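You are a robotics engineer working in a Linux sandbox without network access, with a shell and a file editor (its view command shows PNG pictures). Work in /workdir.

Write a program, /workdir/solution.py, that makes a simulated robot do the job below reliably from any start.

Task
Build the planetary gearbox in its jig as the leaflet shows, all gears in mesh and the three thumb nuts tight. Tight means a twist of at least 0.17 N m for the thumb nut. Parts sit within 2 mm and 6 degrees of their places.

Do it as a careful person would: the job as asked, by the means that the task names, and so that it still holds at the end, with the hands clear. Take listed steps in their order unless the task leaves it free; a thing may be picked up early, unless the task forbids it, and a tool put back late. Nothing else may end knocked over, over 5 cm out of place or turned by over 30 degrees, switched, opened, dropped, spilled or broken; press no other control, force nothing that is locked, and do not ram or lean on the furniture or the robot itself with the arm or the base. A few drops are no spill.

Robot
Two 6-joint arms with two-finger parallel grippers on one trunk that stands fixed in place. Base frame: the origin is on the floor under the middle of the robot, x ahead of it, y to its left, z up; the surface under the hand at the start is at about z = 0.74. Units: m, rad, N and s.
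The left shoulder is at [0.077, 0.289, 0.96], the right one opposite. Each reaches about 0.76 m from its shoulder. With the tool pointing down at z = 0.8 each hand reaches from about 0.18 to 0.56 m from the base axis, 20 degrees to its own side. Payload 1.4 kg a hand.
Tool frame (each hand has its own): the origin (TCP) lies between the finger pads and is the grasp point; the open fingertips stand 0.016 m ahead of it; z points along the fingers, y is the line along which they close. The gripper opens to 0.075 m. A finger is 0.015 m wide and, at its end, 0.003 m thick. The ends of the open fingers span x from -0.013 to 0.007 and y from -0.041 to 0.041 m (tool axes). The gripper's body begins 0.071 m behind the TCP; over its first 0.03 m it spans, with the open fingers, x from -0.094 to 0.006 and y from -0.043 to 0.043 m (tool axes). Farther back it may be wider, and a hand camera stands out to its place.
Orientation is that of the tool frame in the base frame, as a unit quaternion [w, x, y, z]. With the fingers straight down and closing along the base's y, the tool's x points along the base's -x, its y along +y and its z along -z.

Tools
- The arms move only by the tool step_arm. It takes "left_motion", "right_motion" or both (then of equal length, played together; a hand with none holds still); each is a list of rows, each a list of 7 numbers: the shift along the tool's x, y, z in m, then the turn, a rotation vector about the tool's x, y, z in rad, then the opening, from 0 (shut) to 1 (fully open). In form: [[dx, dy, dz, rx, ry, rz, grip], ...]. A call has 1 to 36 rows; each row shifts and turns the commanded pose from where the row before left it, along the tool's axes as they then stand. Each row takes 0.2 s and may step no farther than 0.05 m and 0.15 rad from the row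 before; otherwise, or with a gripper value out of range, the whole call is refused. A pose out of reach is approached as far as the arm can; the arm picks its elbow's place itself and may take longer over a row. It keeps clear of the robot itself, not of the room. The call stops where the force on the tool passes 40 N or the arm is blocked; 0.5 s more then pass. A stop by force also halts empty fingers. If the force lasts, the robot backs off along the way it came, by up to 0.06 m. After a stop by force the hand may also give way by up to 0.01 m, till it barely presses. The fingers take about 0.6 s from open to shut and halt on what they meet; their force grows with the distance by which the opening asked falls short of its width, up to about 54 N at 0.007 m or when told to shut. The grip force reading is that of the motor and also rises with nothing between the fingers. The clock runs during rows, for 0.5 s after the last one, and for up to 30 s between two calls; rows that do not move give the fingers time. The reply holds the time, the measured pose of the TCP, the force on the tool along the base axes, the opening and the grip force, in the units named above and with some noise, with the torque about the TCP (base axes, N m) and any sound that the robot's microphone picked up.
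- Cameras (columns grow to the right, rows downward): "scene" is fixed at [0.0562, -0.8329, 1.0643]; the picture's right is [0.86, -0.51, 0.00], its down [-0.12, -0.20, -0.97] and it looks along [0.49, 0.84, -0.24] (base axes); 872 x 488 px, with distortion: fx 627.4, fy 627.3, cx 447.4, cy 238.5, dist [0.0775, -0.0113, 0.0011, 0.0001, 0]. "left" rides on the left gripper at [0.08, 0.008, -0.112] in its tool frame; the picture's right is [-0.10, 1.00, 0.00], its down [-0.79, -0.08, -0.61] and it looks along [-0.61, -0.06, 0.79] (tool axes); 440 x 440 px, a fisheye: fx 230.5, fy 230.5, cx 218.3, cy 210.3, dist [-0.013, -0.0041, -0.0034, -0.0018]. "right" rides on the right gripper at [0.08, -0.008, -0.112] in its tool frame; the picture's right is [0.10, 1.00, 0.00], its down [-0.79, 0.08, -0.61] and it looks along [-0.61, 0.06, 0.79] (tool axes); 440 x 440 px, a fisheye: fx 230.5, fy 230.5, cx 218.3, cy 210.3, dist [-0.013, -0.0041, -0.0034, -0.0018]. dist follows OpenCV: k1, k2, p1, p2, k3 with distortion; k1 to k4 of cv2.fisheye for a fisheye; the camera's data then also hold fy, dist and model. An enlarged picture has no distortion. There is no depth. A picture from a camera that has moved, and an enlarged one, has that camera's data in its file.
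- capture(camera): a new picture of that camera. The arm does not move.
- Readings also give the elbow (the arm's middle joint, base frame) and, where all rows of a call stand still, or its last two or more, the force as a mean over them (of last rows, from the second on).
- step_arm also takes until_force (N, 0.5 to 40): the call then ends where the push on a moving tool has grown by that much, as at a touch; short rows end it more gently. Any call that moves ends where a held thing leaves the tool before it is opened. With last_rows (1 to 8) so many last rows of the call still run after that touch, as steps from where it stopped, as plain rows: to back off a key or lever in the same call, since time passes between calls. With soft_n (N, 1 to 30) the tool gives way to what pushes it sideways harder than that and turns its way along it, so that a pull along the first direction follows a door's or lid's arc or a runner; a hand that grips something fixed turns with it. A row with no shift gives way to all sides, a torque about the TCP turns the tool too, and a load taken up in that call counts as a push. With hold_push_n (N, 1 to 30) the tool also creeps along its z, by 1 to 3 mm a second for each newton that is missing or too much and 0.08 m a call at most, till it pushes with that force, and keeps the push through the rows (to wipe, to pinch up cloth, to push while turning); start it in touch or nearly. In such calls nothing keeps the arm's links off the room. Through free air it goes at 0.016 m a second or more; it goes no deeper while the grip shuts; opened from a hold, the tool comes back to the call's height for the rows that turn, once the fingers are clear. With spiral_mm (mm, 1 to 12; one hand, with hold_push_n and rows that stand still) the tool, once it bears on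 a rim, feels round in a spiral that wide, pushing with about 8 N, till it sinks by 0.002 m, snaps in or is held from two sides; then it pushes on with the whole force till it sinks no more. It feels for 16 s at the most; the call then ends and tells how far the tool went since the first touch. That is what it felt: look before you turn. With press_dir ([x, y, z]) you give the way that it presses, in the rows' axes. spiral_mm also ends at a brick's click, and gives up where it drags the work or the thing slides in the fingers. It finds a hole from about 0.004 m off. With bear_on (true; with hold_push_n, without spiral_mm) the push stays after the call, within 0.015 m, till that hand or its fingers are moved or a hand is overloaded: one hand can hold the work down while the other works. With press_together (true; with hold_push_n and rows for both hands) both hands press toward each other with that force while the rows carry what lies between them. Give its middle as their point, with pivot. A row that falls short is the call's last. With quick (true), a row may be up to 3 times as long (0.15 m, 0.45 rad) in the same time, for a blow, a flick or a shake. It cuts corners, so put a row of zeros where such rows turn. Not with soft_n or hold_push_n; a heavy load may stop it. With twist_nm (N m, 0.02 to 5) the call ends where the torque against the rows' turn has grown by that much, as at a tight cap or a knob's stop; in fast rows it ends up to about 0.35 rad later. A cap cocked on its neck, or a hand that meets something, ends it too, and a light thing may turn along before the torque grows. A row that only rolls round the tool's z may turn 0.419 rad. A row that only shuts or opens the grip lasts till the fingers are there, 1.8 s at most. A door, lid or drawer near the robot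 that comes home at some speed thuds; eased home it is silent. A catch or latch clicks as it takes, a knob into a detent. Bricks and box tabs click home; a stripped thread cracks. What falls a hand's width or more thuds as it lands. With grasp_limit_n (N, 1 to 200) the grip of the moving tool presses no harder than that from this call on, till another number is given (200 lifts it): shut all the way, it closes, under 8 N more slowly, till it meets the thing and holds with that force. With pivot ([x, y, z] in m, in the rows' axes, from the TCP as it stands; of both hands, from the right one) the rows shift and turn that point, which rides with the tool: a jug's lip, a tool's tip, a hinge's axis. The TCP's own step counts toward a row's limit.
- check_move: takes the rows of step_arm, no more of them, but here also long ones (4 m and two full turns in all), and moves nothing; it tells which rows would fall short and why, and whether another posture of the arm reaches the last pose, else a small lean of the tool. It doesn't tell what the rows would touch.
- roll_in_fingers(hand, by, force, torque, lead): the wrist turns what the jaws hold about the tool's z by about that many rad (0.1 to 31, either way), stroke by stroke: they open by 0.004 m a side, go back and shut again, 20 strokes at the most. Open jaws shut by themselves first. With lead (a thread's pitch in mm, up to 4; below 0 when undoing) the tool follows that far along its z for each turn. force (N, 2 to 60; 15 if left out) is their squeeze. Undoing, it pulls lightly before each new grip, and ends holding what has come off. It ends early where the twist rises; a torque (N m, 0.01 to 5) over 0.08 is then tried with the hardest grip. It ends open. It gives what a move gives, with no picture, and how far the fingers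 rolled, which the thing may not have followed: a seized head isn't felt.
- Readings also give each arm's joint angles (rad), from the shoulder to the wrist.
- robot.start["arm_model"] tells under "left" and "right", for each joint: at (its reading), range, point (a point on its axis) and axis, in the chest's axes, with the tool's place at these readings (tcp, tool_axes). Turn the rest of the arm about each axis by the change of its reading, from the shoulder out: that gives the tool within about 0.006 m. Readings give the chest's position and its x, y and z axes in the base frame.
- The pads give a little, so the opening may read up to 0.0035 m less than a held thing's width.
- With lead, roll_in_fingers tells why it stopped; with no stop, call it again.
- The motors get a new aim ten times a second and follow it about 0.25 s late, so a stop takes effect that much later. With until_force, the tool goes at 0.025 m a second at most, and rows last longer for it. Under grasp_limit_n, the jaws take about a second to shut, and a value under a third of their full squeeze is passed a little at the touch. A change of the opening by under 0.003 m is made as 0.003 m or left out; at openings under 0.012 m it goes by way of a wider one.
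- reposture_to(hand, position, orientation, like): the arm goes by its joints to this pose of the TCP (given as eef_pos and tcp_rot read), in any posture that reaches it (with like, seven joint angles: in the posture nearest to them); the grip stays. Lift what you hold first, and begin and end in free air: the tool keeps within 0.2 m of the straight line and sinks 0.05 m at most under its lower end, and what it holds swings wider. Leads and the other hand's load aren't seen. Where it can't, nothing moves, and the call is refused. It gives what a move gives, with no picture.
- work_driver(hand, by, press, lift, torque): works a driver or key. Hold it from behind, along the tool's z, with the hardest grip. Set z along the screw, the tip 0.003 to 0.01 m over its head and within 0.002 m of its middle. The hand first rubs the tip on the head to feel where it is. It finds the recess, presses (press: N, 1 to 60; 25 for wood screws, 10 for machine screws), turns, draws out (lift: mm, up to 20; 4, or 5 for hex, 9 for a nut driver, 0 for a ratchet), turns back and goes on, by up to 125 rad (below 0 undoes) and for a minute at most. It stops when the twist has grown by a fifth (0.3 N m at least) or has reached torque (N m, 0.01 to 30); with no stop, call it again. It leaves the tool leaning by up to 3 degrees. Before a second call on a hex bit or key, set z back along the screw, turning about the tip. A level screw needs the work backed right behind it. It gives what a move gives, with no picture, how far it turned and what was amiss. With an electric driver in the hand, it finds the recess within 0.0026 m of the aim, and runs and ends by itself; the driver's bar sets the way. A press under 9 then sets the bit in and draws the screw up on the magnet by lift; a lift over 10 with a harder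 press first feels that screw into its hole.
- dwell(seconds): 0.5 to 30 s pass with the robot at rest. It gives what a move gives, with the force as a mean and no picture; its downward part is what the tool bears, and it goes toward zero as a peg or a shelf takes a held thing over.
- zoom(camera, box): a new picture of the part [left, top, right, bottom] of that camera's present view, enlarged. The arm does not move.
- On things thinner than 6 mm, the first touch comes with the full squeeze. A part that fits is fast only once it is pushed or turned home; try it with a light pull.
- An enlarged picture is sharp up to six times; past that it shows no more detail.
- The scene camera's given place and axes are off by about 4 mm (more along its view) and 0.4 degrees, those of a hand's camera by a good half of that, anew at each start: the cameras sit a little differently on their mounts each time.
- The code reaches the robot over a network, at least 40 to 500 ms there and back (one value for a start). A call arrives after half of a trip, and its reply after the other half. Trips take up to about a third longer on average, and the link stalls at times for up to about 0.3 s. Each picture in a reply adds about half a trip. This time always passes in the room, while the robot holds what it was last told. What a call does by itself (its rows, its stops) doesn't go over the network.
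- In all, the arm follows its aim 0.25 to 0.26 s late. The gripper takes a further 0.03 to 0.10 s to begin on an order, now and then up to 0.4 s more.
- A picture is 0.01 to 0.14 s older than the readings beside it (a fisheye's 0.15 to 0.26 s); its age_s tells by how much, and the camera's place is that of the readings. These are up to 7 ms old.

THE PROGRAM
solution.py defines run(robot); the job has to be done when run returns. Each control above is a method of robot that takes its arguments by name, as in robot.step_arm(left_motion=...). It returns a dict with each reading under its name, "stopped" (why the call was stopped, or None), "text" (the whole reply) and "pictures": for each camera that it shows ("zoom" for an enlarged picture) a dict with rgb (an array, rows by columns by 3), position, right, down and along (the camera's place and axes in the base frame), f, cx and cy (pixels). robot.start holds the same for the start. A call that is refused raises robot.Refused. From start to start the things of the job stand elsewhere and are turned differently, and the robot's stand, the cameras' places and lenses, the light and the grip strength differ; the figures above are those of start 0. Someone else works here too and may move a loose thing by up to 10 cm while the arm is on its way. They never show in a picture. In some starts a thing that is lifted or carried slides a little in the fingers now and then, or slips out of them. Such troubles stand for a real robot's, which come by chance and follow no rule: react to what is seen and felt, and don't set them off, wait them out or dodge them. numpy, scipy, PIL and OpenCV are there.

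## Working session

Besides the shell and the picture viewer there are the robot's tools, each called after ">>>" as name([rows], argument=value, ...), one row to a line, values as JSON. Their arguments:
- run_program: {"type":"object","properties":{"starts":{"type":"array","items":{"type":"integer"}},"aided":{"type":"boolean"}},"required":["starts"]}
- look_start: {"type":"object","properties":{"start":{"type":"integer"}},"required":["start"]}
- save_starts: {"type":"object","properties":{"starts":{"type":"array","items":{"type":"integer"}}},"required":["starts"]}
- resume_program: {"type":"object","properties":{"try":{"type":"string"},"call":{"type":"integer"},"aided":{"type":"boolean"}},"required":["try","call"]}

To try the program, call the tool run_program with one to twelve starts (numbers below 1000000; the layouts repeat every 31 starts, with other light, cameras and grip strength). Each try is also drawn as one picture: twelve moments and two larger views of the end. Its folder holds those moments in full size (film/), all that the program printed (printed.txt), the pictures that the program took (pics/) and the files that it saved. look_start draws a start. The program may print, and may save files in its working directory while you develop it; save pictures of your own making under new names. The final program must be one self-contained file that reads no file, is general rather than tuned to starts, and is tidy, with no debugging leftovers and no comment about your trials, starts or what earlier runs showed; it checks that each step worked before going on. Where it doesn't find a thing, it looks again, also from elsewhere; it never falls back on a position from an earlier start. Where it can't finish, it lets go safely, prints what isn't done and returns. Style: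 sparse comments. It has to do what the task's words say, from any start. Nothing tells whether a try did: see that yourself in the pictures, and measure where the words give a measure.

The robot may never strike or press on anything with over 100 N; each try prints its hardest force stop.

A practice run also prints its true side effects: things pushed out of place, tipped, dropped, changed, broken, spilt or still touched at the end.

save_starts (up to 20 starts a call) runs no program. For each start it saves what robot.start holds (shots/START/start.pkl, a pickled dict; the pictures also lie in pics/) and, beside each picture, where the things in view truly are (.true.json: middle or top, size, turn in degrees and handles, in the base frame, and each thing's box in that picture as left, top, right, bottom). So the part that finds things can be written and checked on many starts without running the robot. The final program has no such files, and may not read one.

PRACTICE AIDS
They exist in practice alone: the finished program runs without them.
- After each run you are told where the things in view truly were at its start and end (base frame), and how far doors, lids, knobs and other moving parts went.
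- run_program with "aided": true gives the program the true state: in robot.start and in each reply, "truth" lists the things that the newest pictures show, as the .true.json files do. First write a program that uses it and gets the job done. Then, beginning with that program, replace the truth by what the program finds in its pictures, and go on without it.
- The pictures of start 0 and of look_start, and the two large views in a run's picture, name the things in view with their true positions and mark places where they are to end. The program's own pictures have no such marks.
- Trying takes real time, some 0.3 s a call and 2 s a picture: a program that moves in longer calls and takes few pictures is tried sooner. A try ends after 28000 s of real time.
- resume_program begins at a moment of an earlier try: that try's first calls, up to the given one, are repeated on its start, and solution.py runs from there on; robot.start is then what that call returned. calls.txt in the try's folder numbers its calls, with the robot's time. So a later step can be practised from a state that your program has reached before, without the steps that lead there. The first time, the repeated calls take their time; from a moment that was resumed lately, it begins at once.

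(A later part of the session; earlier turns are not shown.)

```bash
cd /workdir && cat src/c_parts.py src/d_view.py
```

```text
# ---------------------------------------------------------------- the kit

TABLE, BOARD, PLATE = 0.740, 0.754, 0.778
THIRDS = np.arange(3) * 120 * DEG
STUD_CIRCLE, PIN_CIRCLE = 52, 24
STUD_TOP = 54 * MM


def teeth(full, end, count, height, chamfer):
    turns = np.arange(count) * 2 * np.pi / count
    return [capped((mirrored(end, a), 0), (mirrored(full, a), chamfer), (mirrored(full, a), height - chamfer),
                   (mirrored(end, a), height)) for a in turns]


def gear(height):
    full = [(8.8, 1.38), (10.75, 1.6), (11.96, 1.36), (13.6, 0.47)]
    end = [(8.8, 0.8), (10.25, 0.58), (11.26, 0.43), (12.53, 0.24)]
    return teeth(full, end, 12, height, 1.2) + [holed(circle(9.54), polygon(3.11, 12, 24), 0.7, height)]


def hexagon(apothem, z0, z1, chamfer):
    outline = circle(apothem / np.cos(30 * DEG), 6, phase=30 * DEG)
    return capped((outline, z0), (outline, z1 - chamfer), (outline * (1 - chamfer / apothem), z1))


def carrier_arms():
    return [s for a in THIRDS for s in (slab(mirrored([(8.5, 6), (27.5, 6), (30.5, 3)], a), 0, 4.45),
                                        pin(3, 3, 16.2, 1.15, polar(PIN_CIRCLE, a)))]


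def eyes(height):
    return [s for a in THIRDS for s in (
        holed(circle(8, 16, polar(STUD_CIRCLE, a), a), polygon(3.3, 8, 16, polar(STUD_CIRCLE, a), a), 0.85, height),
        box(42, 47, -5.6, 5.6, 0, height, turn=a))]


def ring_solids(height=19.3):
    outer, root = (circle(r, 36, phase=5 * DEG) for r in (44.6, 38.45))
    return (teeth([(34.36, 0.72), (39, 2.07)], [(35.5, 0.2), (39, 1.2)], 36, height, 1.45) + eyes(height)
            + [solid((root, 0), (outer, 0), (outer, height), (root, height))])


def nut_solids():
    knob, core = circle(1, 84) * (11.8 + 0.6 * np.cos(np.arange(84) * np.pi / 3))[:, None], circle(4.1, 84)
    return [solid((core, 4.1), (knob, 4.1), (knob, 14), (core, 14)),
            turned([(4.1, 0), (7.5, 0), (7.5, 5), (4.1, 5)]),
            turned([(3.9, -0.05), (4.2, -0.05), (4.2, 14.05), (3.9, 14.05), (3.15, 13.3), (3.15, 0.7)], skin='brass')]


def base_solids():
    square = circle(1, 48)
    square *= 62 / np.abs(square).max(1, keepdims=True)
    bore = [(circle(r, 48), z) for r, z in ((14.7, 0), (14.15, -0.6), (14.15, -6), (7.8, -6), (7.8, -23.7))]
    blocks = [box(*xy, -23.7, -15.3, turn=k * 90 * DEG) for k in range(4)
              for xy in ((62.3, 70.2, 48.4, 70.2), (48.4, 62.8, 62.3, 70.2))]
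    studs = [pin(2.8, 0, STUD_TOP / MM, 1, polar(STUD_CIRCLE, a)) for a in THIRDS]
    return [solid((square, -23.7), (square, 0), *bore)] + blocks + studs


class Grip:
    """Where two pads can hold a part: the middle, the closing line, the width and the heights they touch."""

    def __init__(self, at, angle, width, low, high, cost=0.0):
        self.at, self.angle, self.cost = np.array(at) * MM, angle * DEG, cost
        self.width, self.low, self.high = width * MM, low * MM, high * MM


class Kind:
    def __init__(self, name, colour, solids, order, grips, flips=False):
        self.name, self.colour, self.mesh, self.order, self.grips = name, colour, Mesh(solids), order, grips
        self.bottom, self.top = self.mesh.points[:, 2].min(), self.mesh.points[:, 2].max()
        self.turns = np.array([spin(2 * np.pi * k / order) for k in range(order)])
        over = pose(rot(EX * np.pi), EZ * self.top)
        self.symmetries = np.concatenate([self.turns, self.turns @ over]) if flips else self.turns
        self.cloud = self.mesh.surface(1 * MM)
        self.grasps = None


def across(at, angle, *sizes, **cost):
    return [Grip(at, angle + half, *sizes, **cost) for half in (0, 180)]


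def carrier_grips():
    return (across((9.25, 0), 0, 42.5, 0, 4.45) + across((6, 10.4), -30, 47.6, 4.45, 15, cost=0.5)
            + across((17, 0), 90, 12, 0, 4.45, cost=0.5))


BASE = Mesh(base_solids())
BEARING = Kind('bearing', 'blue', [
    turned([(12.5, 0), (13.5, 0), (14, 0.5), (14, 7.5), (13.5, 8), (12.5, 8)], skin='steel', n=36),
    turned([(6.7, 0), (8.4, 0), (8.4, 8), (6.7, 8), (6.05, 7.35), (6.05, 0.65)], skin='steel', n=36),
    turned([(8.2, 0.2), (12.7, 0.2), (12.7, 7.8), (8.2, 7.8)], n=36)], 24, [Grip((0, 0), 0, 28, 0, 8)], flips=True)
OUTPUT_CARRIER = Kind('output carrier', 'green', carrier_arms() + [
    slab(circle(12, 20), 0, 4.45), pin(2.5, 3, 14.75, 1.1),
    turned([(0, -20), (4.9, -20), (5.9, -19), (5.9, 1), (0, 1)])], 3, carrier_grips())
MIDDLE_SUN = Kind('middle sun', 'yellow', gear(13) + [hexagon(6, 9, 18, 0.8), pin(2.5, 17, 28, 1)], 6,
                  [Grip((0, 0), a, 26.5, 0, 13) for a in (15, 45)])
PLANET = Kind('planet', 'orange', gear(12), 12, [Grip((0, 0), 15, 26.5, 0, 12)], flips=True)
RING = Kind('ring', 'blue', ring_solids(), 3,
            [g for a in range(20, 101, 10) for g in across(polar(39.5, a * DEG), a, 10.2, 0, 19.3)])
MIDDLE_CARRIER = Kind('middle carrier', 'white', carrier_arms() + [holed(circle(12), polygon(6.17, 6, 24), 0.8, 4.45)], 3,
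                      carrier_grips())
INPUT_SUN = Kind('input sun', 'red', gear(13) + [pin(6.05, 9, 21.4, 0.3, skin='body'), hexagon(5, 20, 32, 1)], 6,
                 [Grip((0, 0), a, 26.5, 0, 13) for a in (15, 45)] + [Grip((0, 0), 0, 10, 21.4, 31, cost=1.0)])
SPIDER = Kind('spider', 'teal', eyes(5.5) + [holed(circle(14.6), polygon(6.3, 12, 24), 0.9, 5.5)]
              + [box(10, 44.5, -7, 7, 0, 5.5, turn=a) for a in THIRDS], 3,
              [g for r in (22, 27, 33) for g in across((r, 0), 90, 14, 0, 5.5, cost=r / 30)])
NUT = Kind('thumb nut', 'black', nut_solids(), 14, [Grip((0, 0), 180 / 14, 24.2, 4.1, 14)])
CRANK = Kind('crank', 'purple', [
    holed(circle(10.5, phase=30 * DEG), polygon(5.2, 6, 24, phase=30 * DEG), 0.8, 10),
    slab(mirrored([(8, 6.5), (32.1, 6.5), (36.1, 3.1)]), 0, 6.4), pin(6.27, 5, 29, 1.8, (29, 0), 'body')], 1,
    across((0, 0), 90, 21, 0, 10) + across((16, 0), 90, 13, 0, 6.4, cost=0.5)
    + [g for a in range(0, 180, 20) for g in across((29, 0), a, 12.5, 8, 27, cost=1.5)])
KIT = {BEARING: 1, OUTPUT_CARRIER: 1, MIDDLE_SUN: 1, PLANET: 6, RING: 2, MIDDLE_CARRIER: 1, INPUT_SUN: 1,
       SPIDER: 1, NUT: 3, CRANK: 1}


class Part:
    def __init__(self, kind, T):
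        self.kind, self.mesh, self.T = kind, kind.mesh, T

    @property
    def middle(self):
        return apply(self.T, self.mesh.middle)


# ---------------------------------------------------------------- the hand's shape, in tool axes

SPAN = 0.075
FINGER = [(-58, -90, 4.2, 27.8, 20), (-40, -60, 3.2, 20.3, 14), (-27, -45, 2.4, 14.8, 8),
          (-9.3, -29.6, 1.4, 7.4, 5), (6, -14.5, 0.55, 4.6, 3.5), (16, -3.2, 0, 2.9, 2.9)]


def finger_solids(width):
    """FINGER lists, for each z: the back edge's x, the inner face's y, and the outer y in front and behind."""
    sections = [(np.array([(back, inner), (6.5, inner), (6.5, front), (back, behind)]) + (0, width / MM / 2), z)
                for z, back, inner, front, behind in FINGER]
    return [capped(*sections), capped(*[(o[::-1] * (1, -1), z) for o, z in sections])]


PALM = Mesh([box(-98, 9, -66, 66, -84, -57), pin(40, -215, -80, 1, (-44, 0))])
CAMERA_POD = Mesh([box(66, 102, -24, 24, -136, -96)])

# ---------------------------------------------------------------- pictures and model fitting

NEAR = 0.02


class View:
    """A picture without distortion, and the camera's pose T."""

    def __init__(self, rgb, f, cx, cy, T):
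        self.rgb, self.f, self.centre, self.T = rgb, f, np.array([cx, cy], float), T
        self.h, self.w = rgb.shape[:2]
        self.soft = cv2.GaussianBlur(np.sqrt(rgb.astype(np.float32) + 12) * 16, (0, 0), 0.8)
        self.hiders = []

    def pixels(self, X):
        return X[..., :2] / np.maximum(X[..., 2:], 1e-4) * self.f + self.centre

    def project(self, P):
        return self.pixels(apply(inv(self.T), P))

    def ray(self, uv):
        uv = np.asarray(uv, float)
        return unit(np.concatenate([(uv - self.centre) / self.f, np.ones_like(uv[..., :1])], -1) @ self.T[:3, :3].T)

    def on_level(self, uv, z):
        d = self.ray(uv)
        return self.T[:3, 3] + d * (z - self.T[2, 3]) / d[..., 2:]

    def inside(self, uv, margin=0):
        return ((uv >= margin) & (uv <= np.array([self.w, self.h]) - 1 - margin)).all(-1)

    def draw(self, mesh, T):
        """Depth and face number of a mesh at each pixel; inf and -1 where it is not."""
        M = inv(self.T) @ T
        X, normals = apply(M, mesh.points), mesh.normals @ M[:3, :3].T
        offset = np.einsum('ij,ij->i', normals, apply(M, mesh.middles))
        faces = np.flatnonzero((offset < -1e-7) & (X[mesh.quads, 2] > NEAR).all(1))
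        uv = self.pixels(X)[mesh.quads[faces]]
        top = np.ceil(uv[..., 1].min(1).clip(0, self.h)).astype(int)
        bottom = np.ceil(uv[..., 1].max(1).clip(0, self.h)).astype(int)
        k, row = ragged(bottom - top)
        y = top[k] + row
        a, b = uv[k], np.roll(uv, -1, 1)[k]
        rise = b[..., 1] - a[..., 1]
        t = (y[:, None] - a[..., 1]) / np.where(rise == 0, 1e-12, rise)
        x = a[..., 0] + t * (b[..., 0] - a[..., 0])
        crossed = (t >= 0) & (t <= 1)
        left = np.ceil(np.where(crossed, x, 1e9).min(1).clip(0, self.w)).astype(int)
        right = np.ceil(np.where(crossed, x, -1e9).max(1).clip(0, self.w)).astype(int)
        face = faces[k]
        plane = normals[face] / offset[face, None]
        slope = plane[:, 0] / self.f
        first = slope * (left - self.centre[0]) + plane[:, 1] * (y - self.centre[1]) / self.f + plane[:, 2]
        span, step = ragged(np.maximum(right - left, 0))
        nearness = np.minimum(first[span] + slope[span] * step, 1 / X[:, 2].clip(NEAR).min()).clip(0.1)
        packed = np.zeros(self.h * self.w, np.int64)
        np.maximum.at(packed, (y * self.w + left)[span] + step, ((nearness * 1e6).astype(np.int64) << 16) + face[span] + 1)
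        return packed.reshape(self.h, self.w)

    def cover(self, bodies):
        packed = np.zeros((self.h, self.w), np.int64)
        for mesh, T in bodies:
            uv = self.pixels(apply(inv(self.T) @ T, mesh.points))
            if (uv.max(0) > 0).all() and (uv.min(0) < (self.w, self.h)).all():
                np.maximum(packed, self.draw(mesh, T), out=packed)
        return packed


def depth_of(packed):
    return 1e6 / np.maximum(packed >> 16, 1).astype(np.float32)


def face_of(packed):
    return (packed & 0xFFFF) - 1


def edge_samples(view, mesh, T, cover, spacing):
    """Points on the visible edges of a mesh (own axes), their normals in the picture, and which are outline."""
    M = inv(view.T) @ T
    eye = inv(M)[:3, 3]
    front = np.einsum('ij,ij->i', mesh.normals, eye - mesh.middles) > 0
    f = front[mesh.sides]
    use = (f[:, 0] != f[:, 1]) | (mesh.sharp & f[:, 0])
    ends = mesh.points[mesh.edges[use]]
    X = apply(M, ends)
    ahead = (X[..., 2] > NEAR).all(1)
    ends, uv = ends[ahead], view.pixels(X[ahead])
    run = uv[:, 1] - uv[:, 0]
    length = np.linalg.norm(run, axis=1)
    counts = np.diff(np.floor(np.r_[0, np.cumsum(length.clip(0, 900))] / spacing)).astype(int)
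    k, place = ragged(counts)
    P = ends[k, 0] + ((place + 0.5) / counts[k])[:, None] * (ends[k, 1] - ends[k, 0])
    normal = unit(run[k][:, ::-1] * (1, -1))
    weight = np.clip(length[k] / 4, 0.5, 1)
    X = apply(M, P)
    uv = view.pixels(X)
    ok = view.inside(uv, 4)
    P, normal, weight, z, uv = P[ok], normal[ok], weight[ok], X[ok, 2], uv[ok]
    own = view.draw(mesh, T)
    side = np.round(uv[:, None] + normal[:, None] * np.array([-1.2, 1.2])[:, None]).astype(int)
    beside = own[side[..., 1], side[..., 0]]
    depth, face = depth_of(beside), face_of(beside)
    slack = 0.3 * MM + 2.5 * z / view.f
    ok = depth.max(1) > z - slack
    ok &= (np.abs(depth - z[:, None]) < 3 * slack[:, None]).any(1) | (depth.min(1) > z)
    ok &= depth.min(1) > z - 4 * slack
    bend = np.einsum('ij,ij->i', mesh.normals[face[:, 0]], mesh.normals[face[:, 1]])
    outline = (face < 0).any(1)
    ok &= (face >= 0).any(1)
    ok &= outline | (bend < 0.9) | (np.ptp(depth, axis=1) > 2 * slack) | (mesh.skins[face[:, 0]] != mesh.skins[face[:, 1]])
    if cover is not None:
        at = np.round(uv).astype(int)
        ok &= cover[at[:, 1], at[:, 0]] > z - slack
    normal[face[:, 0] < 0] *= -1
    return P[ok], normal[ok], weight[ok], outline[ok]


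def edge_strength(view, uv, normal, reach):
    """How strong an edge crosses each normal, at steps of one pixel from -reach to reach."""
    steps = np.arange(-reach - 1, reach + 2, dtype=np.float32)
    line = (uv[:, None] + normal[:, None] * steps[:, None]).astype(np.float32)
    aside = (normal[:, None, ::-1] * (1, -1)).astype(np.float32)
    a, b, c = (cv2.remap(view.soft, line + aside * s, None, cv2.INTER_LINEAR, borderMode=cv2.BORDER_REPLICATE) for s in (-1, 0, 1))
    mean = (a + b + c) / 3
    across = np.linalg.norm(mean[:, 2:] - mean[:, :-2], axis=2)
    return np.maximum(across - 0.7 * np.linalg.norm(c - a, axis=2)[:, 1:-1], 0)


def edge_hits(strength, count=3):
    """The offsets and weights of the best few peaks along each normal."""
    reach = strength.shape[1] // 2
    a, b, c = strength[:, :-2], strength[:, 1:-1], strength[:, 2:]
    steps = np.arange(-reach + 1, reach)
    merit = np.where((b >= a) & (b > c), b * b / (b * b + 14.0 ** 2), 0)
    best = np.argsort(-merit * (1 - 0.4 * (steps / reach) ** 2), axis=1)[:, :count]
    offset = steps + 0.5 * (a - c) / np.minimum(a - 2 * b + c, -1e-6)
    return np.take_along_axis(offset, best, 1), np.take_along_axis(merit, best, 1)


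class Fit:
    def __init__(self, T, score, count, info):
        self.T, self.score, self.count, self.info = T, score, count, info


def fit(views, mesh, T, sigma, reaches=(10, 6, 3), covers=None, spacing=4.0, prior=None):
    """Refines the pose of a mesh by its edges. sigma is how far it may go, per axis (m, rad)."""
    prior = T if prior is None else prior
    stiff = np.diag(1 / np.square(sigma))
    covers = covers or [None] * len(views)
    score, count, info = 0.0, 0, stiff
    for reach in reaches:
        found = []
        for view, cover in zip(views, covers):
            P, normal, weight, _ = edge_samples(view, mesh, T, cover, spacing * (1.5 if reach > 4 else 1))
            if len(P) > 5:
                uv = view.project(apply(T, P))
                offsets, merit = edge_hits(edge_strength(view, uv, normal, reach + 1))
                found.append((view, P, normal, weight, np.einsum('ij,ij->i', uv, normal)[:, None] + offsets, merit))
        if not found:
            return Fit(T, 0.0, 0, stiff * 0)
        for width in np.geomspace(reach * 0.6, max(reach * 0.2, 0.6), 5):
            info, pull, total, count = np.zeros((6, 6)), np.zeros(6), 0.0, 0.0
            for view, P, normal, weight, targets, merit in found:
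                arm = P @ T[:3, :3].T
                X = apply(inv(view.T), arm + T[:3, 3])
                misses = targets - np.einsum('ij,ij->i', view.pixels(X), normal)[:, None]
                likely = merit * np.exp(-0.5 * (misses / width) ** 2)
                share = likely / (likely.sum(1, keepdims=True) + 0.15) * weight[:, None]
                grad = np.c_[normal, -np.einsum('ij,ij->i', normal, X[:, :2]) / X[:, 2]] * (view.f / X[:, 2:])
                grad = grad @ view.T[:3, :3].T
                J = np.c_[grad, np.cross(arm, grad)]
                info += (J.T * share.sum(1)) @ J
                pull += J.T @ (share * misses).sum(1)
                total += ((merit * np.exp(-0.5 * (misses / 0.9) ** 2)).max(1) * weight).sum()
                count += weight.sum()
            scale = 1 / (2 + 2 * width) ** 2
            info *= scale
            T = moved(T, np.linalg.solve(info + stiff, pull * scale + stiff @ between(T, prior)))
            score = total / count
    return Fit(T, score, count, info)


def edge_maps(view, blur):
    """Edge strength by direction, in eight bins, spread by blur pixels."""
    gx, gy = (cv2.Sobel(view.soft, cv2.CV_32F, *d, ksize=3) / 4 for d in ((1, 0), (0, 1)))
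    xx, xy, yy = (gx * gx).sum(2), (gx * gy).sum(2), (gy * gy).sum(2)
    maps = []
    for angle in np.arange(8) * np.pi / 8:
        c, s = float(np.cos(angle)), float(np.sin(angle))
        power = np.maximum(c * c * xx + 2 * c * s * xy + s * s * yy - 3 * (s * s * xx - 2 * c * s * xy + c * c * yy), 0)
        maps.append(cv2.GaussianBlur(power / (power + 20.0 ** 2), (0, 0), blur))
    return np.array(maps)


def slides(view, mesh, T, maps, reach, step, cover=None, count=3):
    """The best shifts of a mesh across the picture, as (merit, pose)."""
    P, normal, weight, _ = edge_samples(view, mesh, T, cover, 6.0)
    if len(P) < 10:
        return []
    uv = np.round(view.project(apply(T, P))).astype(int)
    bins = np.round(np.arctan2(normal[:, 1], normal[:, 0]) / np.pi * 8).astype(int) % 8
    steps = np.arange(-(reach // step), reach // step + 1) * step
    padded = np.pad(maps, ((0, 0), (reach, reach), (reach, reach)))
    merit = np.zeros((len(steps), len(steps)), np.float32)
    for (u, v), b in zip(uv + reach + steps[0], bins):
        merit += padded[b, v:v + len(steps) * step:step, u:u + len(steps) * step:step]
    peaks = np.argwhere(merit >= cv2.dilate(merit, np.ones((5, 5))))
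    peaks = peaks[np.argsort(-merit[tuple(peaks.T)])[:count]]
    depth = apply(inv(view.T) @ T, P)[:, 2].mean()
    return [(merit[i, j] / len(P), shift(*view.T[:3, :2] @ steps[[j, i]] * depth / view.f) @ T) for i, j in peaks]
```

```bash
cd /workdir && cat src/e_arm.py src/f_space.py
```

```text
# ---------------------------------------------------------------- arms

UPPER_ARM, FOREARM, ELBOW_BEND, WRIST = 0.264, 0.2523, 0.2403, 0.0739
HAND = np.array([0.044, 0, 0.1663])
LOWEST = np.array([-2.583, -1.536, 0.38, -1.536, 0.035, -2.059])
HIGHEST = np.array([3.019, 2.059, 2.85, 1.536, 3.107, 2.059])
# Expected size of an arm's errors: joint zeros, the place and turn of its foot, the turn of its camera.
ERRORS = np.r_[np.array([1.5, 1.5, 1.5, 3, 3, 3]) * DEG, leeway(2.5, 0.5, 0.1), np.full(3, 0.3 * DEG)]


class Arm:
    """Poses are true ones in the base frame; 'read' and 'aim' are in the terms of the motors."""

    def __init__(self, robot, name):
        self.robot, self.name, self.side = robot, name, 1 if name == 'right' else -1
        self.shoulder = np.array(robot.start['chest position']) + (0.06, -0.3 * self.side, 0)
        self.errors, self.sightings = np.zeros(len(ERRORS)), []
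        self.take(robot.start)
        self.aim, self.opening, self.squeeze = self.read, self.width, None
        self.lens = robot.start['pictures'][name]
        self.given_mount = self.seat = inv(self.read) @ camera_pose(self.lens)
        self.load, self.in_hand = None, None

    def take(self, reply):
        w, x, y, z = reply[self.name + '_tcp_rot']
        self.read = pose(Rotation.from_quat([x, y, z, w]).as_matrix(), reply[self.name + '_eef_pos'])
        self.joints = np.delete(reply[self.name + '_joint angles'], 2)
        self.width = reply[self.name + '_width']
        self.force, self.torque = (np.array(reply[self.name + key]) for key in ('_wrist_force', '_ft_torque'))
        self.stopped = reply['stopped']

    def forward(self, q):
        q = np.moveaxis(q, -1, 0)
        lower, pitch = q[1] + q[2] - ELBOW_BEND, q[1] + q[2] + q[3]
        out = 0.02 + UPPER_ARM * np.sin(q[1]) + FOREARM * np.sin(lower) + WRIST * np.sin(pitch)
        up = UPPER_ARM * np.cos(q[1]) + FOREARM * np.cos(lower) + WRIST * np.cos(pitch)
        wrist = np.concatenate([polar(out, self.side * q[0]), up[..., None]], -1)
        R = (about(EZ, self.side * q[0]) @ about(EY, pitch) @ about(EX, self.side * (q[4] - np.pi / 2))
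             @ about(EZ, self.side * q[5]))
        return pose(R, self.shoulder + wrist + R @ HAND)

    def inverse(self, T):
        wrist = T[..., :3, 3] - T[..., :3, :3] @ HAND - self.shoulder
        heading = np.arctan2(wrist[..., 1], wrist[..., 0])
        M = about(EZ, -heading) @ T[..., :3, :3]
        pitch = np.arctan2(M[..., 0, 2], M[..., 2, 2]) % (2 * np.pi)
        out, up = norm(wrist[..., :2]) - 0.02 - WRIST * np.sin(pitch), wrist[..., 2] - WRIST * np.cos(pitch)
        fold = np.arccos(np.clip((out ** 2 + up ** 2 - UPPER_ARM ** 2 - FOREARM ** 2) / (2 * UPPER_ARM * FOREARM), -1, 1))
        lean = np.arctan2(out, up) - np.arctan2(FOREARM * np.sin(fold), UPPER_ARM + FOREARM * np.cos(fold))
        return np.stack([self.side * heading, lean, fold + ELBOW_BEND, pitch - lean - fold - ELBOW_BEND,
                         np.pi / 2 - self.side * np.arcsin(np.clip(M[..., 1, 2], -1, 1)),
                         self.side * np.arctan2(M[..., 1, 0], M[..., 1, 1])], -1)

    def foot(self, errors):
        return moved(pose(p=self.shoulder), errors[6:12]) @ pose(p=-self.shoulder)

    def true_pose(self, q, errors=None):
        errors = self.errors if errors is None else errors
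        return self.foot(errors) @ self.forward(q + errors[:6])

    def joints_for(self, T):
        return self.inverse(inv(self.foot(self.errors)) @ T) - self.errors[:6]

    def slack(self, T):
        """How far the joints stay from their limits at these poses; below zero is out of reach."""
        q = self.joints_for(T)
        return np.minimum(q - LOWEST, HIGHEST - q).min(-1)

    @property
    def pose(self):
        return self.true_pose(self.joints) @ inv(self.forward(self.joints)) @ self.read

    @property
    def mount(self):
        return pose(rot(self.errors[12:])) @ self.seat

    # motion

    def play(self, aims, **options):
        for first in range(0, len(aims), 36):
            rows = []
            for aim in aims[first:first + 36]:
                step = inv(self.aim) @ aim
                rows.append([float(v) for v in (*step[:3, 3], *rotvec(step[:3, :3]), np.clip(self.opening / SPAN, 0, 1))])
                self.aim = aim
            self.take(self.robot.step_arm(**{self.name + '_motion': rows}, **options))
            if self.stopped:
                self.aim = self.read
                return

    def resync(self, share):
        self.aim = moved(self.aim, between(self.aim, self.read) * share)

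    def follow(self, path, pace=0.03, ease=True, **options):
        """Runs along the joint angles given as a function of 0..1."""
        dense = self.forward(path(np.linspace(0, 1, 41)))
        steps = between(dense[:-1], dense[1:])
        lead = between(dense[0], self.aim)
        need = max(norm(steps[:, :3]).max() * 40 / pace, norm(steps[:, 3:]).max() * 40 / 0.12)
        need += max(norm(lead[:3]) / pace, norm(lead[3:]) / 0.12)
        count = int(need) + 1
        speed = np.r_[0.5, np.ones(count), 0.5, 0.15, 0] if ease else np.ones(count)
        s = np.cumsum(speed) / speed.sum()
        self.play(list(moved(self.forward(path(s)), np.outer(1 - s, lead))), **options)

    def line(self, T, pace=0.02, **options):
        start = self.true_pose(self.inverse(self.aim))
        step = between(start, T)
        if self.slack(T) < -0.03:
            raise Trouble('a pose is out of reach')
        self.follow(lambda s: self.joints_for(moved(start, np.outer(s, step))), pace, **options)

    def swing(self, T):
        start, end = self.inverse(self.aim), self.joints_for(T)
        self.follow(lambda s: start + np.outer(s, end - start), 0.04)

    def settle(self, T, within=0.5 * MM, tries=6, rise=1 * MM):
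        """Corrects for the soft joints until the tool is at T."""
        for _ in range(tries):
            off = between(T, self.pose)
            if norm(off[:2]) < within and abs(off[2]) < rise and norm(off[3:]) < 0.7 * DEG:
                return True
            self.resync(0.7)
            self.line(T, ease=False)
        return False

    def grip(self, opening, squeeze=None):
        self.opening = opening
        options = {} if squeeze in (None, self.squeeze) else {'grasp_limit_n': squeeze}
        self.squeeze = squeeze or self.squeeze
        self.play([self.aim], **options)

    # pictures

    def look(self, point, radius):
        X = apply(inv(self.pose @ self.mount), np.asarray(point))
        angle = np.arctan2(norm(X[:2]), X[2])
        spot = (self.lens['cx'], self.lens['cy']) + unit(X[:2]) * self.lens['f'] * angle
        size = np.array(self.lens['rgb'].shape[1::-1])
        half = int(np.clip(self.lens['f'] * np.arctan(radius / norm(X)), size[0] / 12, size[0] * 0.36))
        spot = np.clip(np.round(spot), half, size - half)
        picture = self.robot.zoom(camera=self.name, box=[int(v) for v in (*(spot - half), *(spot + half))])['pictures']['zoom']
        read = camera_pose(picture) @ inv(self.given_mount)
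        tool = self.true_pose(self.joints) @ inv(self.forward(self.joints)) @ read
        view = View(picture['rgb'], picture['f'], picture['cx'], picture['cy'], tool @ self.mount)
        view.tool, view.joints = tool, self.joints
        view.slip = inv(self.forward(self.joints)) @ read
        hand = view.cover([(Mesh(finger_solids(self.width)), tool), (PALM, tool)])
        view.hand = cv2.erode(depth_of(hand), np.ones((7, 7)))
        return view

    def find_fingers(self, view):
        """Corrects the camera's place on the hand by the picture of the fingers."""
        fingers, free = Mesh(finger_solids(self.width)), leeway(3, 0.05, 0.05)
        cover = depth_of(view.cover([(PALM, view.tool)]))
        starts = slides(view, fingers, view.tool, edge_maps(view, 2), 30, 2, cover)
        best = max((fit([view], fingers, T, free, (12, 8, 5, 3), [cover]) for _, T in starts), key=lambda f: f.score)
        if best.score > 0.4:
            self.seat = pose(p=-(inv(view.tool) @ best.T)[:3, 3]) @ self.seat
        return best.score > 0.4


def camera_pose(picture):
    axes = np.array([picture['right'], picture['down'], picture['along']]).T
    return pose(Rotation.from_matrix(axes).as_matrix(), picture['position'])


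def calibrate(arms, jig):
    """Finds the arms' errors and the jig's place from all sightings of the jig."""
    n = len(ERRORS)

    def jig_at(x):
        return pose(about(EZ, x[-1]), (x[-3], x[-2], PLATE))

    def misses(x):
        rows = [x[:-3] / np.tile(ERRORS, len(arms))]
        for k, arm in enumerate(arms):
            if arm.sightings:
                errors = x[k * n:k * n + n]
                joints, slips, seen = map(np.array, zip(*arm.sightings))
                found = arm.true_pose(joints, errors) @ slips @ pose(rot(errors[12:])) @ arm.seat @ seen
                miss = between(found, jig_at(x)) / leeway(0.7, 0.2, 0.2)
                rows.append((miss / (1 + (miss ** 2).mean(1, keepdims=True) / 9) ** 0.25).ravel())
        return np.concatenate(rows)

    x = np.concatenate([arm.errors for arm in arms] + [jig[:2, 3], [yaw_of(jig)]])
    for _ in range(8):
        now = misses(x)
        slopes = np.array([(misses(x + d) - now) / 1e-6 for d in np.eye(len(x)) * 1e-6]).T
        step = np.linalg.lstsq(slopes, -now, rcond=None)[0]
        x += step
        if np.abs(step).max() < 2e-4:
            break
    for k, arm in enumerate(arms):
        arm.errors = x[k * n:k * n + n]
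    return jig_at(x)


# ---------------------------------------------------------------- free space and grasps

def hand_points():
    """Points on the shut hand, which way each moves as it opens, and which belong to the fingertips."""
    fingers = Mesh(finger_solids(0.02))
    tips, rest = fingers.surface(2.2 * MM), fingers.surface(7 * MM)
    tips, rest = tips[tips[:, 2] > -6 * MM], rest[rest[:, 2] <= -6 * MM]
    body = np.vstack([PALM.surface(16 * MM), CAMERA_POD.surface(13 * MM)])
    sway = np.r_[np.sign(tips[:, 1]), np.sign(rest[:, 1]), np.zeros(len(body))][:, None] * EY / 2
    zone = np.repeat([0, 1, 2], [len(tips), len(rest), len(body)])
    return (np.vstack([tips, rest, body]) - sway * 0.02).astype(np.float32), sway.astype(np.float32), zone


HAND_POINTS, HAND_SWAY, HAND_ZONE = hand_points()


def disc(radius):
    return cv2.getStructuringElement(cv2.MORPH_ELLIPSE, (2 * radius + 1,) * 2)


class Relief:
    """The height of everything on the table, in cells of 1 mm, grown for the tips, the fingers and the hand."""
    CORNER = np.array([0.0, -0.8], np.float32)

    def __init__(self, ground, clouds):
        self.heights = ground.copy()
        for points in clouds:
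            np.maximum.at(self.heights, self.cells(points), points[:, 2].astype(np.float32))
        near = cv2.dilate(self.heights, disc(2))
        middle = cv2.dilate(near, disc(2))
        self.layers = np.stack([near + 0.7 * MM, middle + 2 * MM, cv2.dilate(middle, np.ones((13, 13))) + 6 * MM])

    @classmethod
    def cells(cls, points):
        index = ((points[..., :2] - cls.CORNER) / MM + 0.5).astype(int)
        return index[..., 0].clip(0, 999), index[..., 1].clip(0, 1599)

    def clearance(self, Ts, points, zones):
        """For each pose: how high the lowest of the points is above what lies under it."""
        found = []
        for chunk in np.array_split(Ts.astype(np.float32), len(Ts) // 150 + 1):
            P = points @ chunk[:, :3, :3].swapaxes(1, 2) + chunk[:, None, :3, 3]
            found.append((P[..., 2] - self.layers[(zones, *self.cells(P))]).min(1))
        return np.concatenate(found)

    def hand_clearance(self, Ts, *widths):
        points = np.vstack([HAND_POINTS + HAND_SWAY * width for width in widths])
        return self.clearance(Ts, points, np.tile(HAND_ZONE, len(widths)))


class Grasp:
    """The tool's pose in a part's axes."""

    def __init__(self, T, width, pitch, cost):
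        self.T, self.width, self.pitch, self.cost = T, width, pitch, cost


def pad_points():
    x, z = np.meshgrid(np.arange(-20, 6.6, 0.5), np.arange(0, 16.1, 0.5))
    on = (x >= np.interp(z, [f[0] for f in FINGER], [f[1] for f in FINGER])) & (np.hypot(x - 1.6, z - 16) < 14)
    return np.c_[x[on], 0 * x[on], z[on]] * MM


def grasps_of(kind):
    """All ways to hold a kind of part, short of its symmetries, in which only the pads touch it."""
    if kind.grasps is None:
        kind.grasps, pad = [], pad_points()
        corner = kind.cloud.min(0) - 4 * MM
        filled = np.zeros(((kind.cloud.max(0) - corner) / MM).astype(int) + 6, bool)
        filled[tuple(np.round((kind.cloud - corner) / MM).astype(int).T)] = True
        for grip, pitch in itertools.product(kind.grips, np.arange(-140, 141, 7) * DEG):
            R = pointing(grip.angle - 90 * DEG, pitch)
            touch = pad @ R.T
            if abs(pitch) < 65 * DEG:
                floors = {max(grip.high - depth * MM, grip.low + rim * MM) for depth, rim in ((12, 1.5), (8, 1.5), (5.5, 1.5))}
                if grip.high - grip.low < 7 * MM:
                    floors = {grip.low + 0.5 * MM, grip.low - 2.5 * MM}
                lifts = [floor - touch[:, 2].min() for floor in floors]
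            else:
                lifts = [(grip.low + grip.high) / 2 - touch[:, 2].mean()]
            for lift in lifts:
                on = (touch[:, 2] + lift < grip.high) & (touch[:, 2] + lift > grip.low)
                area = on.sum() / 4
                if area < 15:
                    continue
                T = pose(R, np.r_[grip.at - touch[on, :2].mean(0), lift])
                P = np.vstack([apply(T @ shift(z=-back), HAND_POINTS + HAND_SWAY * (grip.width + gap * MM))
                               for back in (0, 0.004, 0.009, 0.02) for gap in (3.5, 10)])
                index = np.round((P - corner) / MM).astype(int)
                index = index[((index >= 0) & (index < filled.shape)).all(1)]
                if not filled[tuple(index.T)].any():
                    kind.grasps.append(Grasp(T, grip.width, pitch, grip.cost + 60 / area))
    return kind.grasps


def posture_cost(arm, Ts):
    """What speaks against working at these poses; inf where the arm cannot."""
    slack = np.minimum(arm.slack(Ts), arm.slack(raised(Ts, 0.06)))
    lean = np.arccos(np.clip(-Ts[..., 2, 2], -1, 1))
    return np.where(slack > 0.08, 0.25 / np.maximum(slack, 0.08) + (lean / (40 * DEG)) ** 2, np.inf)
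```

```bash
cd /workdir && cat src/g_bench.py dev/hook.py dev/exp4.py dev/vis.py dev/build.sh dev/mont.py
```

```text
# ---------------------------------------------------------------- the bench: what is where, and moving over it

class Bench:
    def __init__(self, robot):
        self.robot = robot
        self.arms = [Arm(robot, 'left'), Arm(robot, 'right')]
        self.jig = shift(0.52, 0, PLATE)
        self.loose, self.built, self.clutter = [], [], []
        self.ground = None

    def other(self, arm):
        return self.arms[arm is self.arms[0]]

    def lay_ground(self):
        x, y = np.meshgrid(np.arange(1000, dtype=np.float32) * MM, np.arange(1600, dtype=np.float32) * MM - 0.8, indexing='ij')
        back = inv(self.jig).astype(np.float32)
        u, v = (back[k, 0] * x + back[k, 1] * y + back[k, 3] for k in (0, 1))
        self.ground = np.where((np.abs(u) < 0.135) & (np.abs(v) < 0.35), BOARD, TABLE).astype(np.float32)
        leaflet = (u > 0.17) & (np.abs(v) < 0.27)
        self.ground[leaflet] = np.minimum(TABLE + (u[leaflet] - 0.17) * 1.9, 1.01)
        self.ground[x < 0.14] = 0.93
        self.ground[x < 0.08] = 1.3

    def relief(self, *without):
        clouds = [apply(self.jig, BASE_CLOUD)] + self.clutter
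        clouds += [apply(p.T, p.kind.cloud) for p in self.loose if p not in without]
        clouds += [apply(self.jig @ p.T, p.kind.cloud) for p in self.built if p not in without]
        return Relief(self.ground, clouds)

    def clear(self, arm, Ts, relief):
        """How high the hand and its load stay above everything at these poses."""
        room = relief.hand_clearance(Ts, arm.opening if arm.load is None else arm.width)
        if arm.load:
            points = apply(arm.in_hand, arm.load.kind.cloud[::15])
            room = np.minimum(room, relief.clearance(Ts, points, np.full(len(points), 2)))
        return room

    def travel(self, arm, T, relief=None):
        """Rises, crosses over and comes down to T."""
        relief = relief or self.relief()
        self.park(self.other(arm), relief)
        self.cross(arm, T, relief)

    def cross(self, arm, T, relief):
        here = arm.true_pose(arm.inverse(arm.aim))
        for level in np.arange(min(here[2, 3], T[2, 3]), 1.1, 0.015):
            ends = [raised(P, max(0, level - P[2, 3])) for P in (here, T)]
            start, end = (arm.joints_for(P) for P in ends)
            way = np.array([arm.true_pose(start + (end - start) * s) for s in np.linspace(0, 1, 25)])
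            if self.clear(arm, way, relief).min() > min(0.014, *self.clear(arm, np.array([raised(here, 0.02), raised(T, 0.02)]), relief)):
                break
        if ends[0][2, 3] > here[2, 3] + 2 * MM:
            arm.line(ends[0], 0.03)
        arm.swing(ends[1])
        if ends[1][2, 3] > T[2, 3]:
            arm.line(T, 0.03)
        arm.resync(1 if norm(between(arm.aim, arm.read)[:3]) > 4 * MM else 0.3)

    def park(self, arm, relief=None):
        home = pose(pointing(0, 0), (0.27, -0.44 * arm.side, 1.0))
        if norm(between(arm.pose, home)[:3]) > 0.06:
            self.cross(arm, home, relief or self.relief())

    def viewpoints(self, arm, point, distance, relief, leans=(0,), margin=0.02):
        """Poses from which the camera sees the point clear of the fingers, with their costs."""
        facing = np.arctan2(*(point - arm.shoulder)[1::-1])
        grid = np.array(list(itertools.product(np.arange(-100, 101, 20), np.arange(-14, 50, 7), leans))) * DEG
        R = pointing(facing + grid[:, 0], grid[:, 1]) @ about(EX, grid[:, 2])
        Ts = pose(R, point - R @ (arm.mount[:3, 3] + distance * unit(np.array([-0.14, 0, 1]))))
        Ts = Ts[arm.slack(Ts) > 0.1]
        if len(Ts):
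            Ts = Ts[relief.hand_clearance(Ts, SPAN) > margin]
        sight = unit((Ts @ arm.mount)[:, :3, 3] - point)
        return Ts, sight, 0.1 / arm.slack(Ts) + 3 * (1 - sight[:, 2])

    def view_of(self, point, distance, radius, unlike=(), arms=None):
        """Goes to a good place to see the point from, unlike the given views, and looks."""
        relief, options = self.relief(), []
        for arm in arms or self.arms:
            for farther in (0, 0.05, 0.12):
                Ts, sight, cost = self.viewpoints(arm, point, distance + farther, relief)
                for view in unlike:
                    cost += 4 * np.exp(-(1 - sight @ unit(view.T[:3, 3] - point)) / 0.08)
                cost += farther * 15 + norm(between(Ts, arm.pose) * (2, 2, 2, 0.3, 0.3, 0.3))
                options += [(c, arm, T) for c, T in zip(cost, Ts)]
        if not options:
            raise Trouble('no place to look from')
        _, arm, T = min(options, key=lambda o: o[0])
        arm.opening = SPAN
        self.travel(arm, T, relief)
        return arm, arm.look(point, radius)

    # the jig

    def hidden(self, view, arm, jig, without=(), base=False):
        """The depth of whatever may stand in front of a thing in this view."""
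        bodies = [(p.mesh, jig @ p.T) for p in self.built if p not in without] + [(BASE, jig)] * base
        if arm.load and arm.load not in without:
            bodies.append((arm.load.mesh, view.tool @ arm.in_hand))
        return np.minimum(view.hand, cv2.erode(depth_of(view.cover(bodies)), np.ones((3, 3))))

    def fit_jig(self, arm, view, starts, reach):
        cover, maps = self.hidden(view, arm, self.jig), edge_maps(view, 2.5)
        found = sorted((c for T in starts for c in slides(view, BASE, T, maps, reach, 3, cover)), key=lambda c: -c[0])
        fits = [fit([view], BASE, T, leeway(20, 5, 5), (14, 10, 6, 3), [cover]) for _, T in found[:4]]
        return max(fits, key=lambda f: f.score, default=Fit(self.jig, 0, 0, None))

    def note_jig(self, arm, view, T):
        arm.sightings.append((view.joints, view.slip, inv(view.T) @ T))
        self.jig = calibrate(self.arms, self.jig)

    def find_jig(self, arm):
        for k, y in enumerate((0, -0.1, 0.1, -0.2, 0.2)):
            middle = np.array([0.52, y - 0.03, PLATE])
            arm.opening = SPAN
            arm.swing(pose(pointing(0.6 * arm.side, 0.25), (0.41, middle[1] - 0.08 * arm.side, 0.99)))
            view = arm.look(middle, 0.2)
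            turns = np.arange(-8, 9, 4) if k == 0 else np.arange(-45, 45, 5)
            starts = [pose(about(EZ, a * DEG), middle + (dx, dy, 0)) for a in turns for dx in (-0.06, 0.06) for dy in (-0.07, 0.07)]
            found = self.fit_jig(arm, view, starts, 60)
            found = max((fit([view], BASE, found.T @ spin(a * 90 * DEG), leeway(5, 2, 2), (6, 3), [view.hand]) for a in range(4)),
                        key=lambda f: f.score)
            if found.score > 0.5:
                self.jig = found.T
                return self.note_jig(arm, view, found.T)
        raise Trouble('the jig is not to be seen')

    def learn_arm(self, arm):
        """Looks at the jig in many postures, which tells where the arm's readings are off."""
        self.park(self.other(arm))
        self.find_jig(arm)
        self.lay_ground()
        relief = self.relief()
        Ts = np.concatenate([self.viewpoints(arm, self.jig[:3, 3], d, relief, (-15, 0, 15), 0.06)[0] for d in (0.25, 0.31)])
        Ts = Ts[(Ts[:, 2, 2] < -0.75) & (arm.slack(Ts) > 0.2)]
        joints, chosen = arm.joints_for(Ts), [arm.joints]
        for _ in range(8):
            chosen.append(joints[np.argmax(norm(joints[:, None] - np.array(chosen)).min(1))])
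        chosen, fingers_seen = chosen[1:], False
        while chosen:
            q = chosen.pop(int(np.argmin(norm(np.array(chosen) - arm.joints))))
            arm.opening = SPAN if fingers_seen else 0.045
            self.cross(arm, arm.true_pose(q), relief)
            if not fingers_seen:
                fingers_seen = arm.find_fingers(arm.look(apply(arm.pose, EZ * -0.004), 0.05))
            view = arm.look(self.jig[:3, 3], 0.125)
            found = self.fit_jig(arm, view, [self.jig @ spin(a * DEG) for a in (-3, 0, 3)], 48)
            if found.score > 0.5:
                self.note_jig(arm, view, found.T)
        if len(arm.sightings) < 4 or not fingers_seen:
            raise Trouble('the %s camera shows too little' % arm.name)

    def tiles(self):
        return [apply(self.jig, np.array([x, y, BOARD - PLATE]))
                for k, y in enumerate((-0.42, -0.21, 0, 0.21, 0.42)) for x in (-0.12, 0.09)[::(-1) ** k]]


BASE_CLOUD = BASE.surface(1.5 * MM)

# ---- development hooks
import pickle, time, os
DBG=dict(views=[],notes=[])
def say(*a):
    print('[%6.1f]'%NOW[0],*[np.round(x,2) if isinstance(x,(np.ndarray,float,np.floating)) else x for x in a],flush=True)
NOW=[0.0]
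np.set_printoptions(suppress=True,linewidth=200)
_take=Arm.take
def take(self,reply):
    _take(self,reply); NOW[0]=reply['time']; self.reply=reply
    if reply['stopped']: say('STOP',reply['stopped'])
    extra=[l for l in reply['text'].split('\n') if l and not l.startswith(('time','left_','right_','chest','left joints allow','right joints allow'))]
    if extra: say('TEXT',extra)
Arm.take=take
def slim(v): return {k:x for k,x in v.__dict__.items() if k not in('soft','hand','hiders')}
def mm6(d): return np.r_[d[:3]*1e3,d[3:]/DEG]
class Spy:
    def __init__(s,r): s.r=r; s.start=r.start; s.Refused=r.Refused; s.truth=[]
    def __getattr__(s,n):
        f=getattr(s.r,n)
        def g(**k):
            r=f(**k)
            if 'truth' in r: s.truth=r['truth']
            return r
        return g
def run(robot):
    robot=Spy(robot)
    b=Bench(robot); b.lay_ground()
    for arm in b.arms: b.learn_arm(arm)
    for arm in b.arms:
        M=np.array([mm6(between(arm.true_pose(q)@s@arm.mount@x,b.jig)) for q,s,x in arm.sightings]); say(len(M),'resid',M.std(0))
    V=[]; C=[]; things=list(robot.start['truth'])
    tiles=b.tiles(); done=[]
    mc=[t['centre'] for t in things if t['name']=='middle carrier'][0]
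    off=b.jig[:3,3]-[mc[0]+0.01,mc[1]+0.1975,PLATE]
    for P in tiles:
        arm,v=b.view_of(P,0.33,0.145); V.append(dict(slim(v),arm=arm.name,width=arm.width))
        for t in robot.truth:
            if 'centre' in t and not any(o['name']==t['name'] and norm(np.array(o['centre'])-t['centre'])<0.005 for o in things): things.append(t)
        for i,t in enumerate(things):
            c=np.array(t['centre'])+off
            if i not in done and np.argmin(norm(np.array(tiles)-c))<len(V) and v.inside(v.project(c),10):
                w=arm.look(c,max(t['size'])*0.65+0.016); done.append(i); C.append(dict(t=t,views=[dict(slim(w),arm=arm.name,width=arm.width)]))
    for c in C:
        t=c['t']
        if t['tilt']>5:
            class O: T=c['views'][0]['T']
            arm,w=b.view_of(np.array(t['centre'])+off,0.22,max(t['size'])*0.65+0.016,[O]); c['views'].append(dict(slim(w),arm=arm.name,width=arm.width))
    pickle.dump(dict(views=V,jig=b.jig,close=C,things=things,off=off,sight=[(a.sightings,a.seat,a.errors) for a in b.arms]),open('log.pkl','wb'))
    say('cpu',time.process_time(),len(things),len(C),off*1e3)
import sys, pickle
sys.path.insert(0,'/workdir/dev')
from mont import mont
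def load(*names):
    import glob
    src=''.join(open(f).read() for n in names for f in glob.glob(f'/workdir/src/{n}_*.py'))
    return compile(src,'src','exec')
def overlay(g,view,bodies,scale=2,cover=None,color=(255,0,255),crop=None):
    np,cv2=g['np'],g['cv2']
    im=cv2.resize(view.rgb[:,:,::-1],None,fx=scale,fy=scale,interpolation=cv2.INTER_CUBIC)
    for mesh,T in bodies:
        P,n,w,o=g['edge_samples'](view,mesh,T,cover,2.0)
        uv=(view.project(g['apply'](T,P))+0.5)*scale-0.5
        for u in np.round(uv).astype(int): im[u[1],u[0]]=color
    return im
#!/bin/bash
cd /workdir; cat src/[a-y]_*.py "$@" > solution.py; python -c "import ast;ast.parse(open('solution.py').read())"
import sys, cv2, numpy as np
def mont(files, out, cols=2, scale=1.0, label=True):
    ims=[]
    for f in files:
        im=cv2.imread(f) if isinstance(f,str) else f
        if scale!=1: im=cv2.resize(im,None,fx=scale,fy=scale,interpolation=cv2.INTER_AREA if scale<1 else cv2.INTER_CUBIC)
        if label and isinstance(f,str):
            im=im.copy(); t='/'.join(f.split('/')[-3:]).replace('pics/','')
            cv2.putText(im,t,(3,14),cv2.FONT_HERSHEY_SIMPLEX,0.45,(0,0,0),3); cv2.putText(im,t,(3,14),cv2.FONT_HERSHEY_SIMPLEX,0.45,(0,255,255),1)
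        ims.append(im)
    h=max(i.shape[0] for i in ims); w=max(i.shape[1] for i in ims)
    rows=(len(ims)+cols-1)//cols
    M=np.zeros((rows*h,cols*w,3),np.uint8)
    for k,i in enumerate(ims):
        M[k//cols*h:k//cols*h+i.shape[0],k%cols*w:k%cols*w+i.shape[1]]=i
    cv2.imwrite(out,M)
if __name__=='__main__':
    mont(sys.argv[4:],sys.argv[1],int(sys.argv[2]),float(sys.argv[3]))
```

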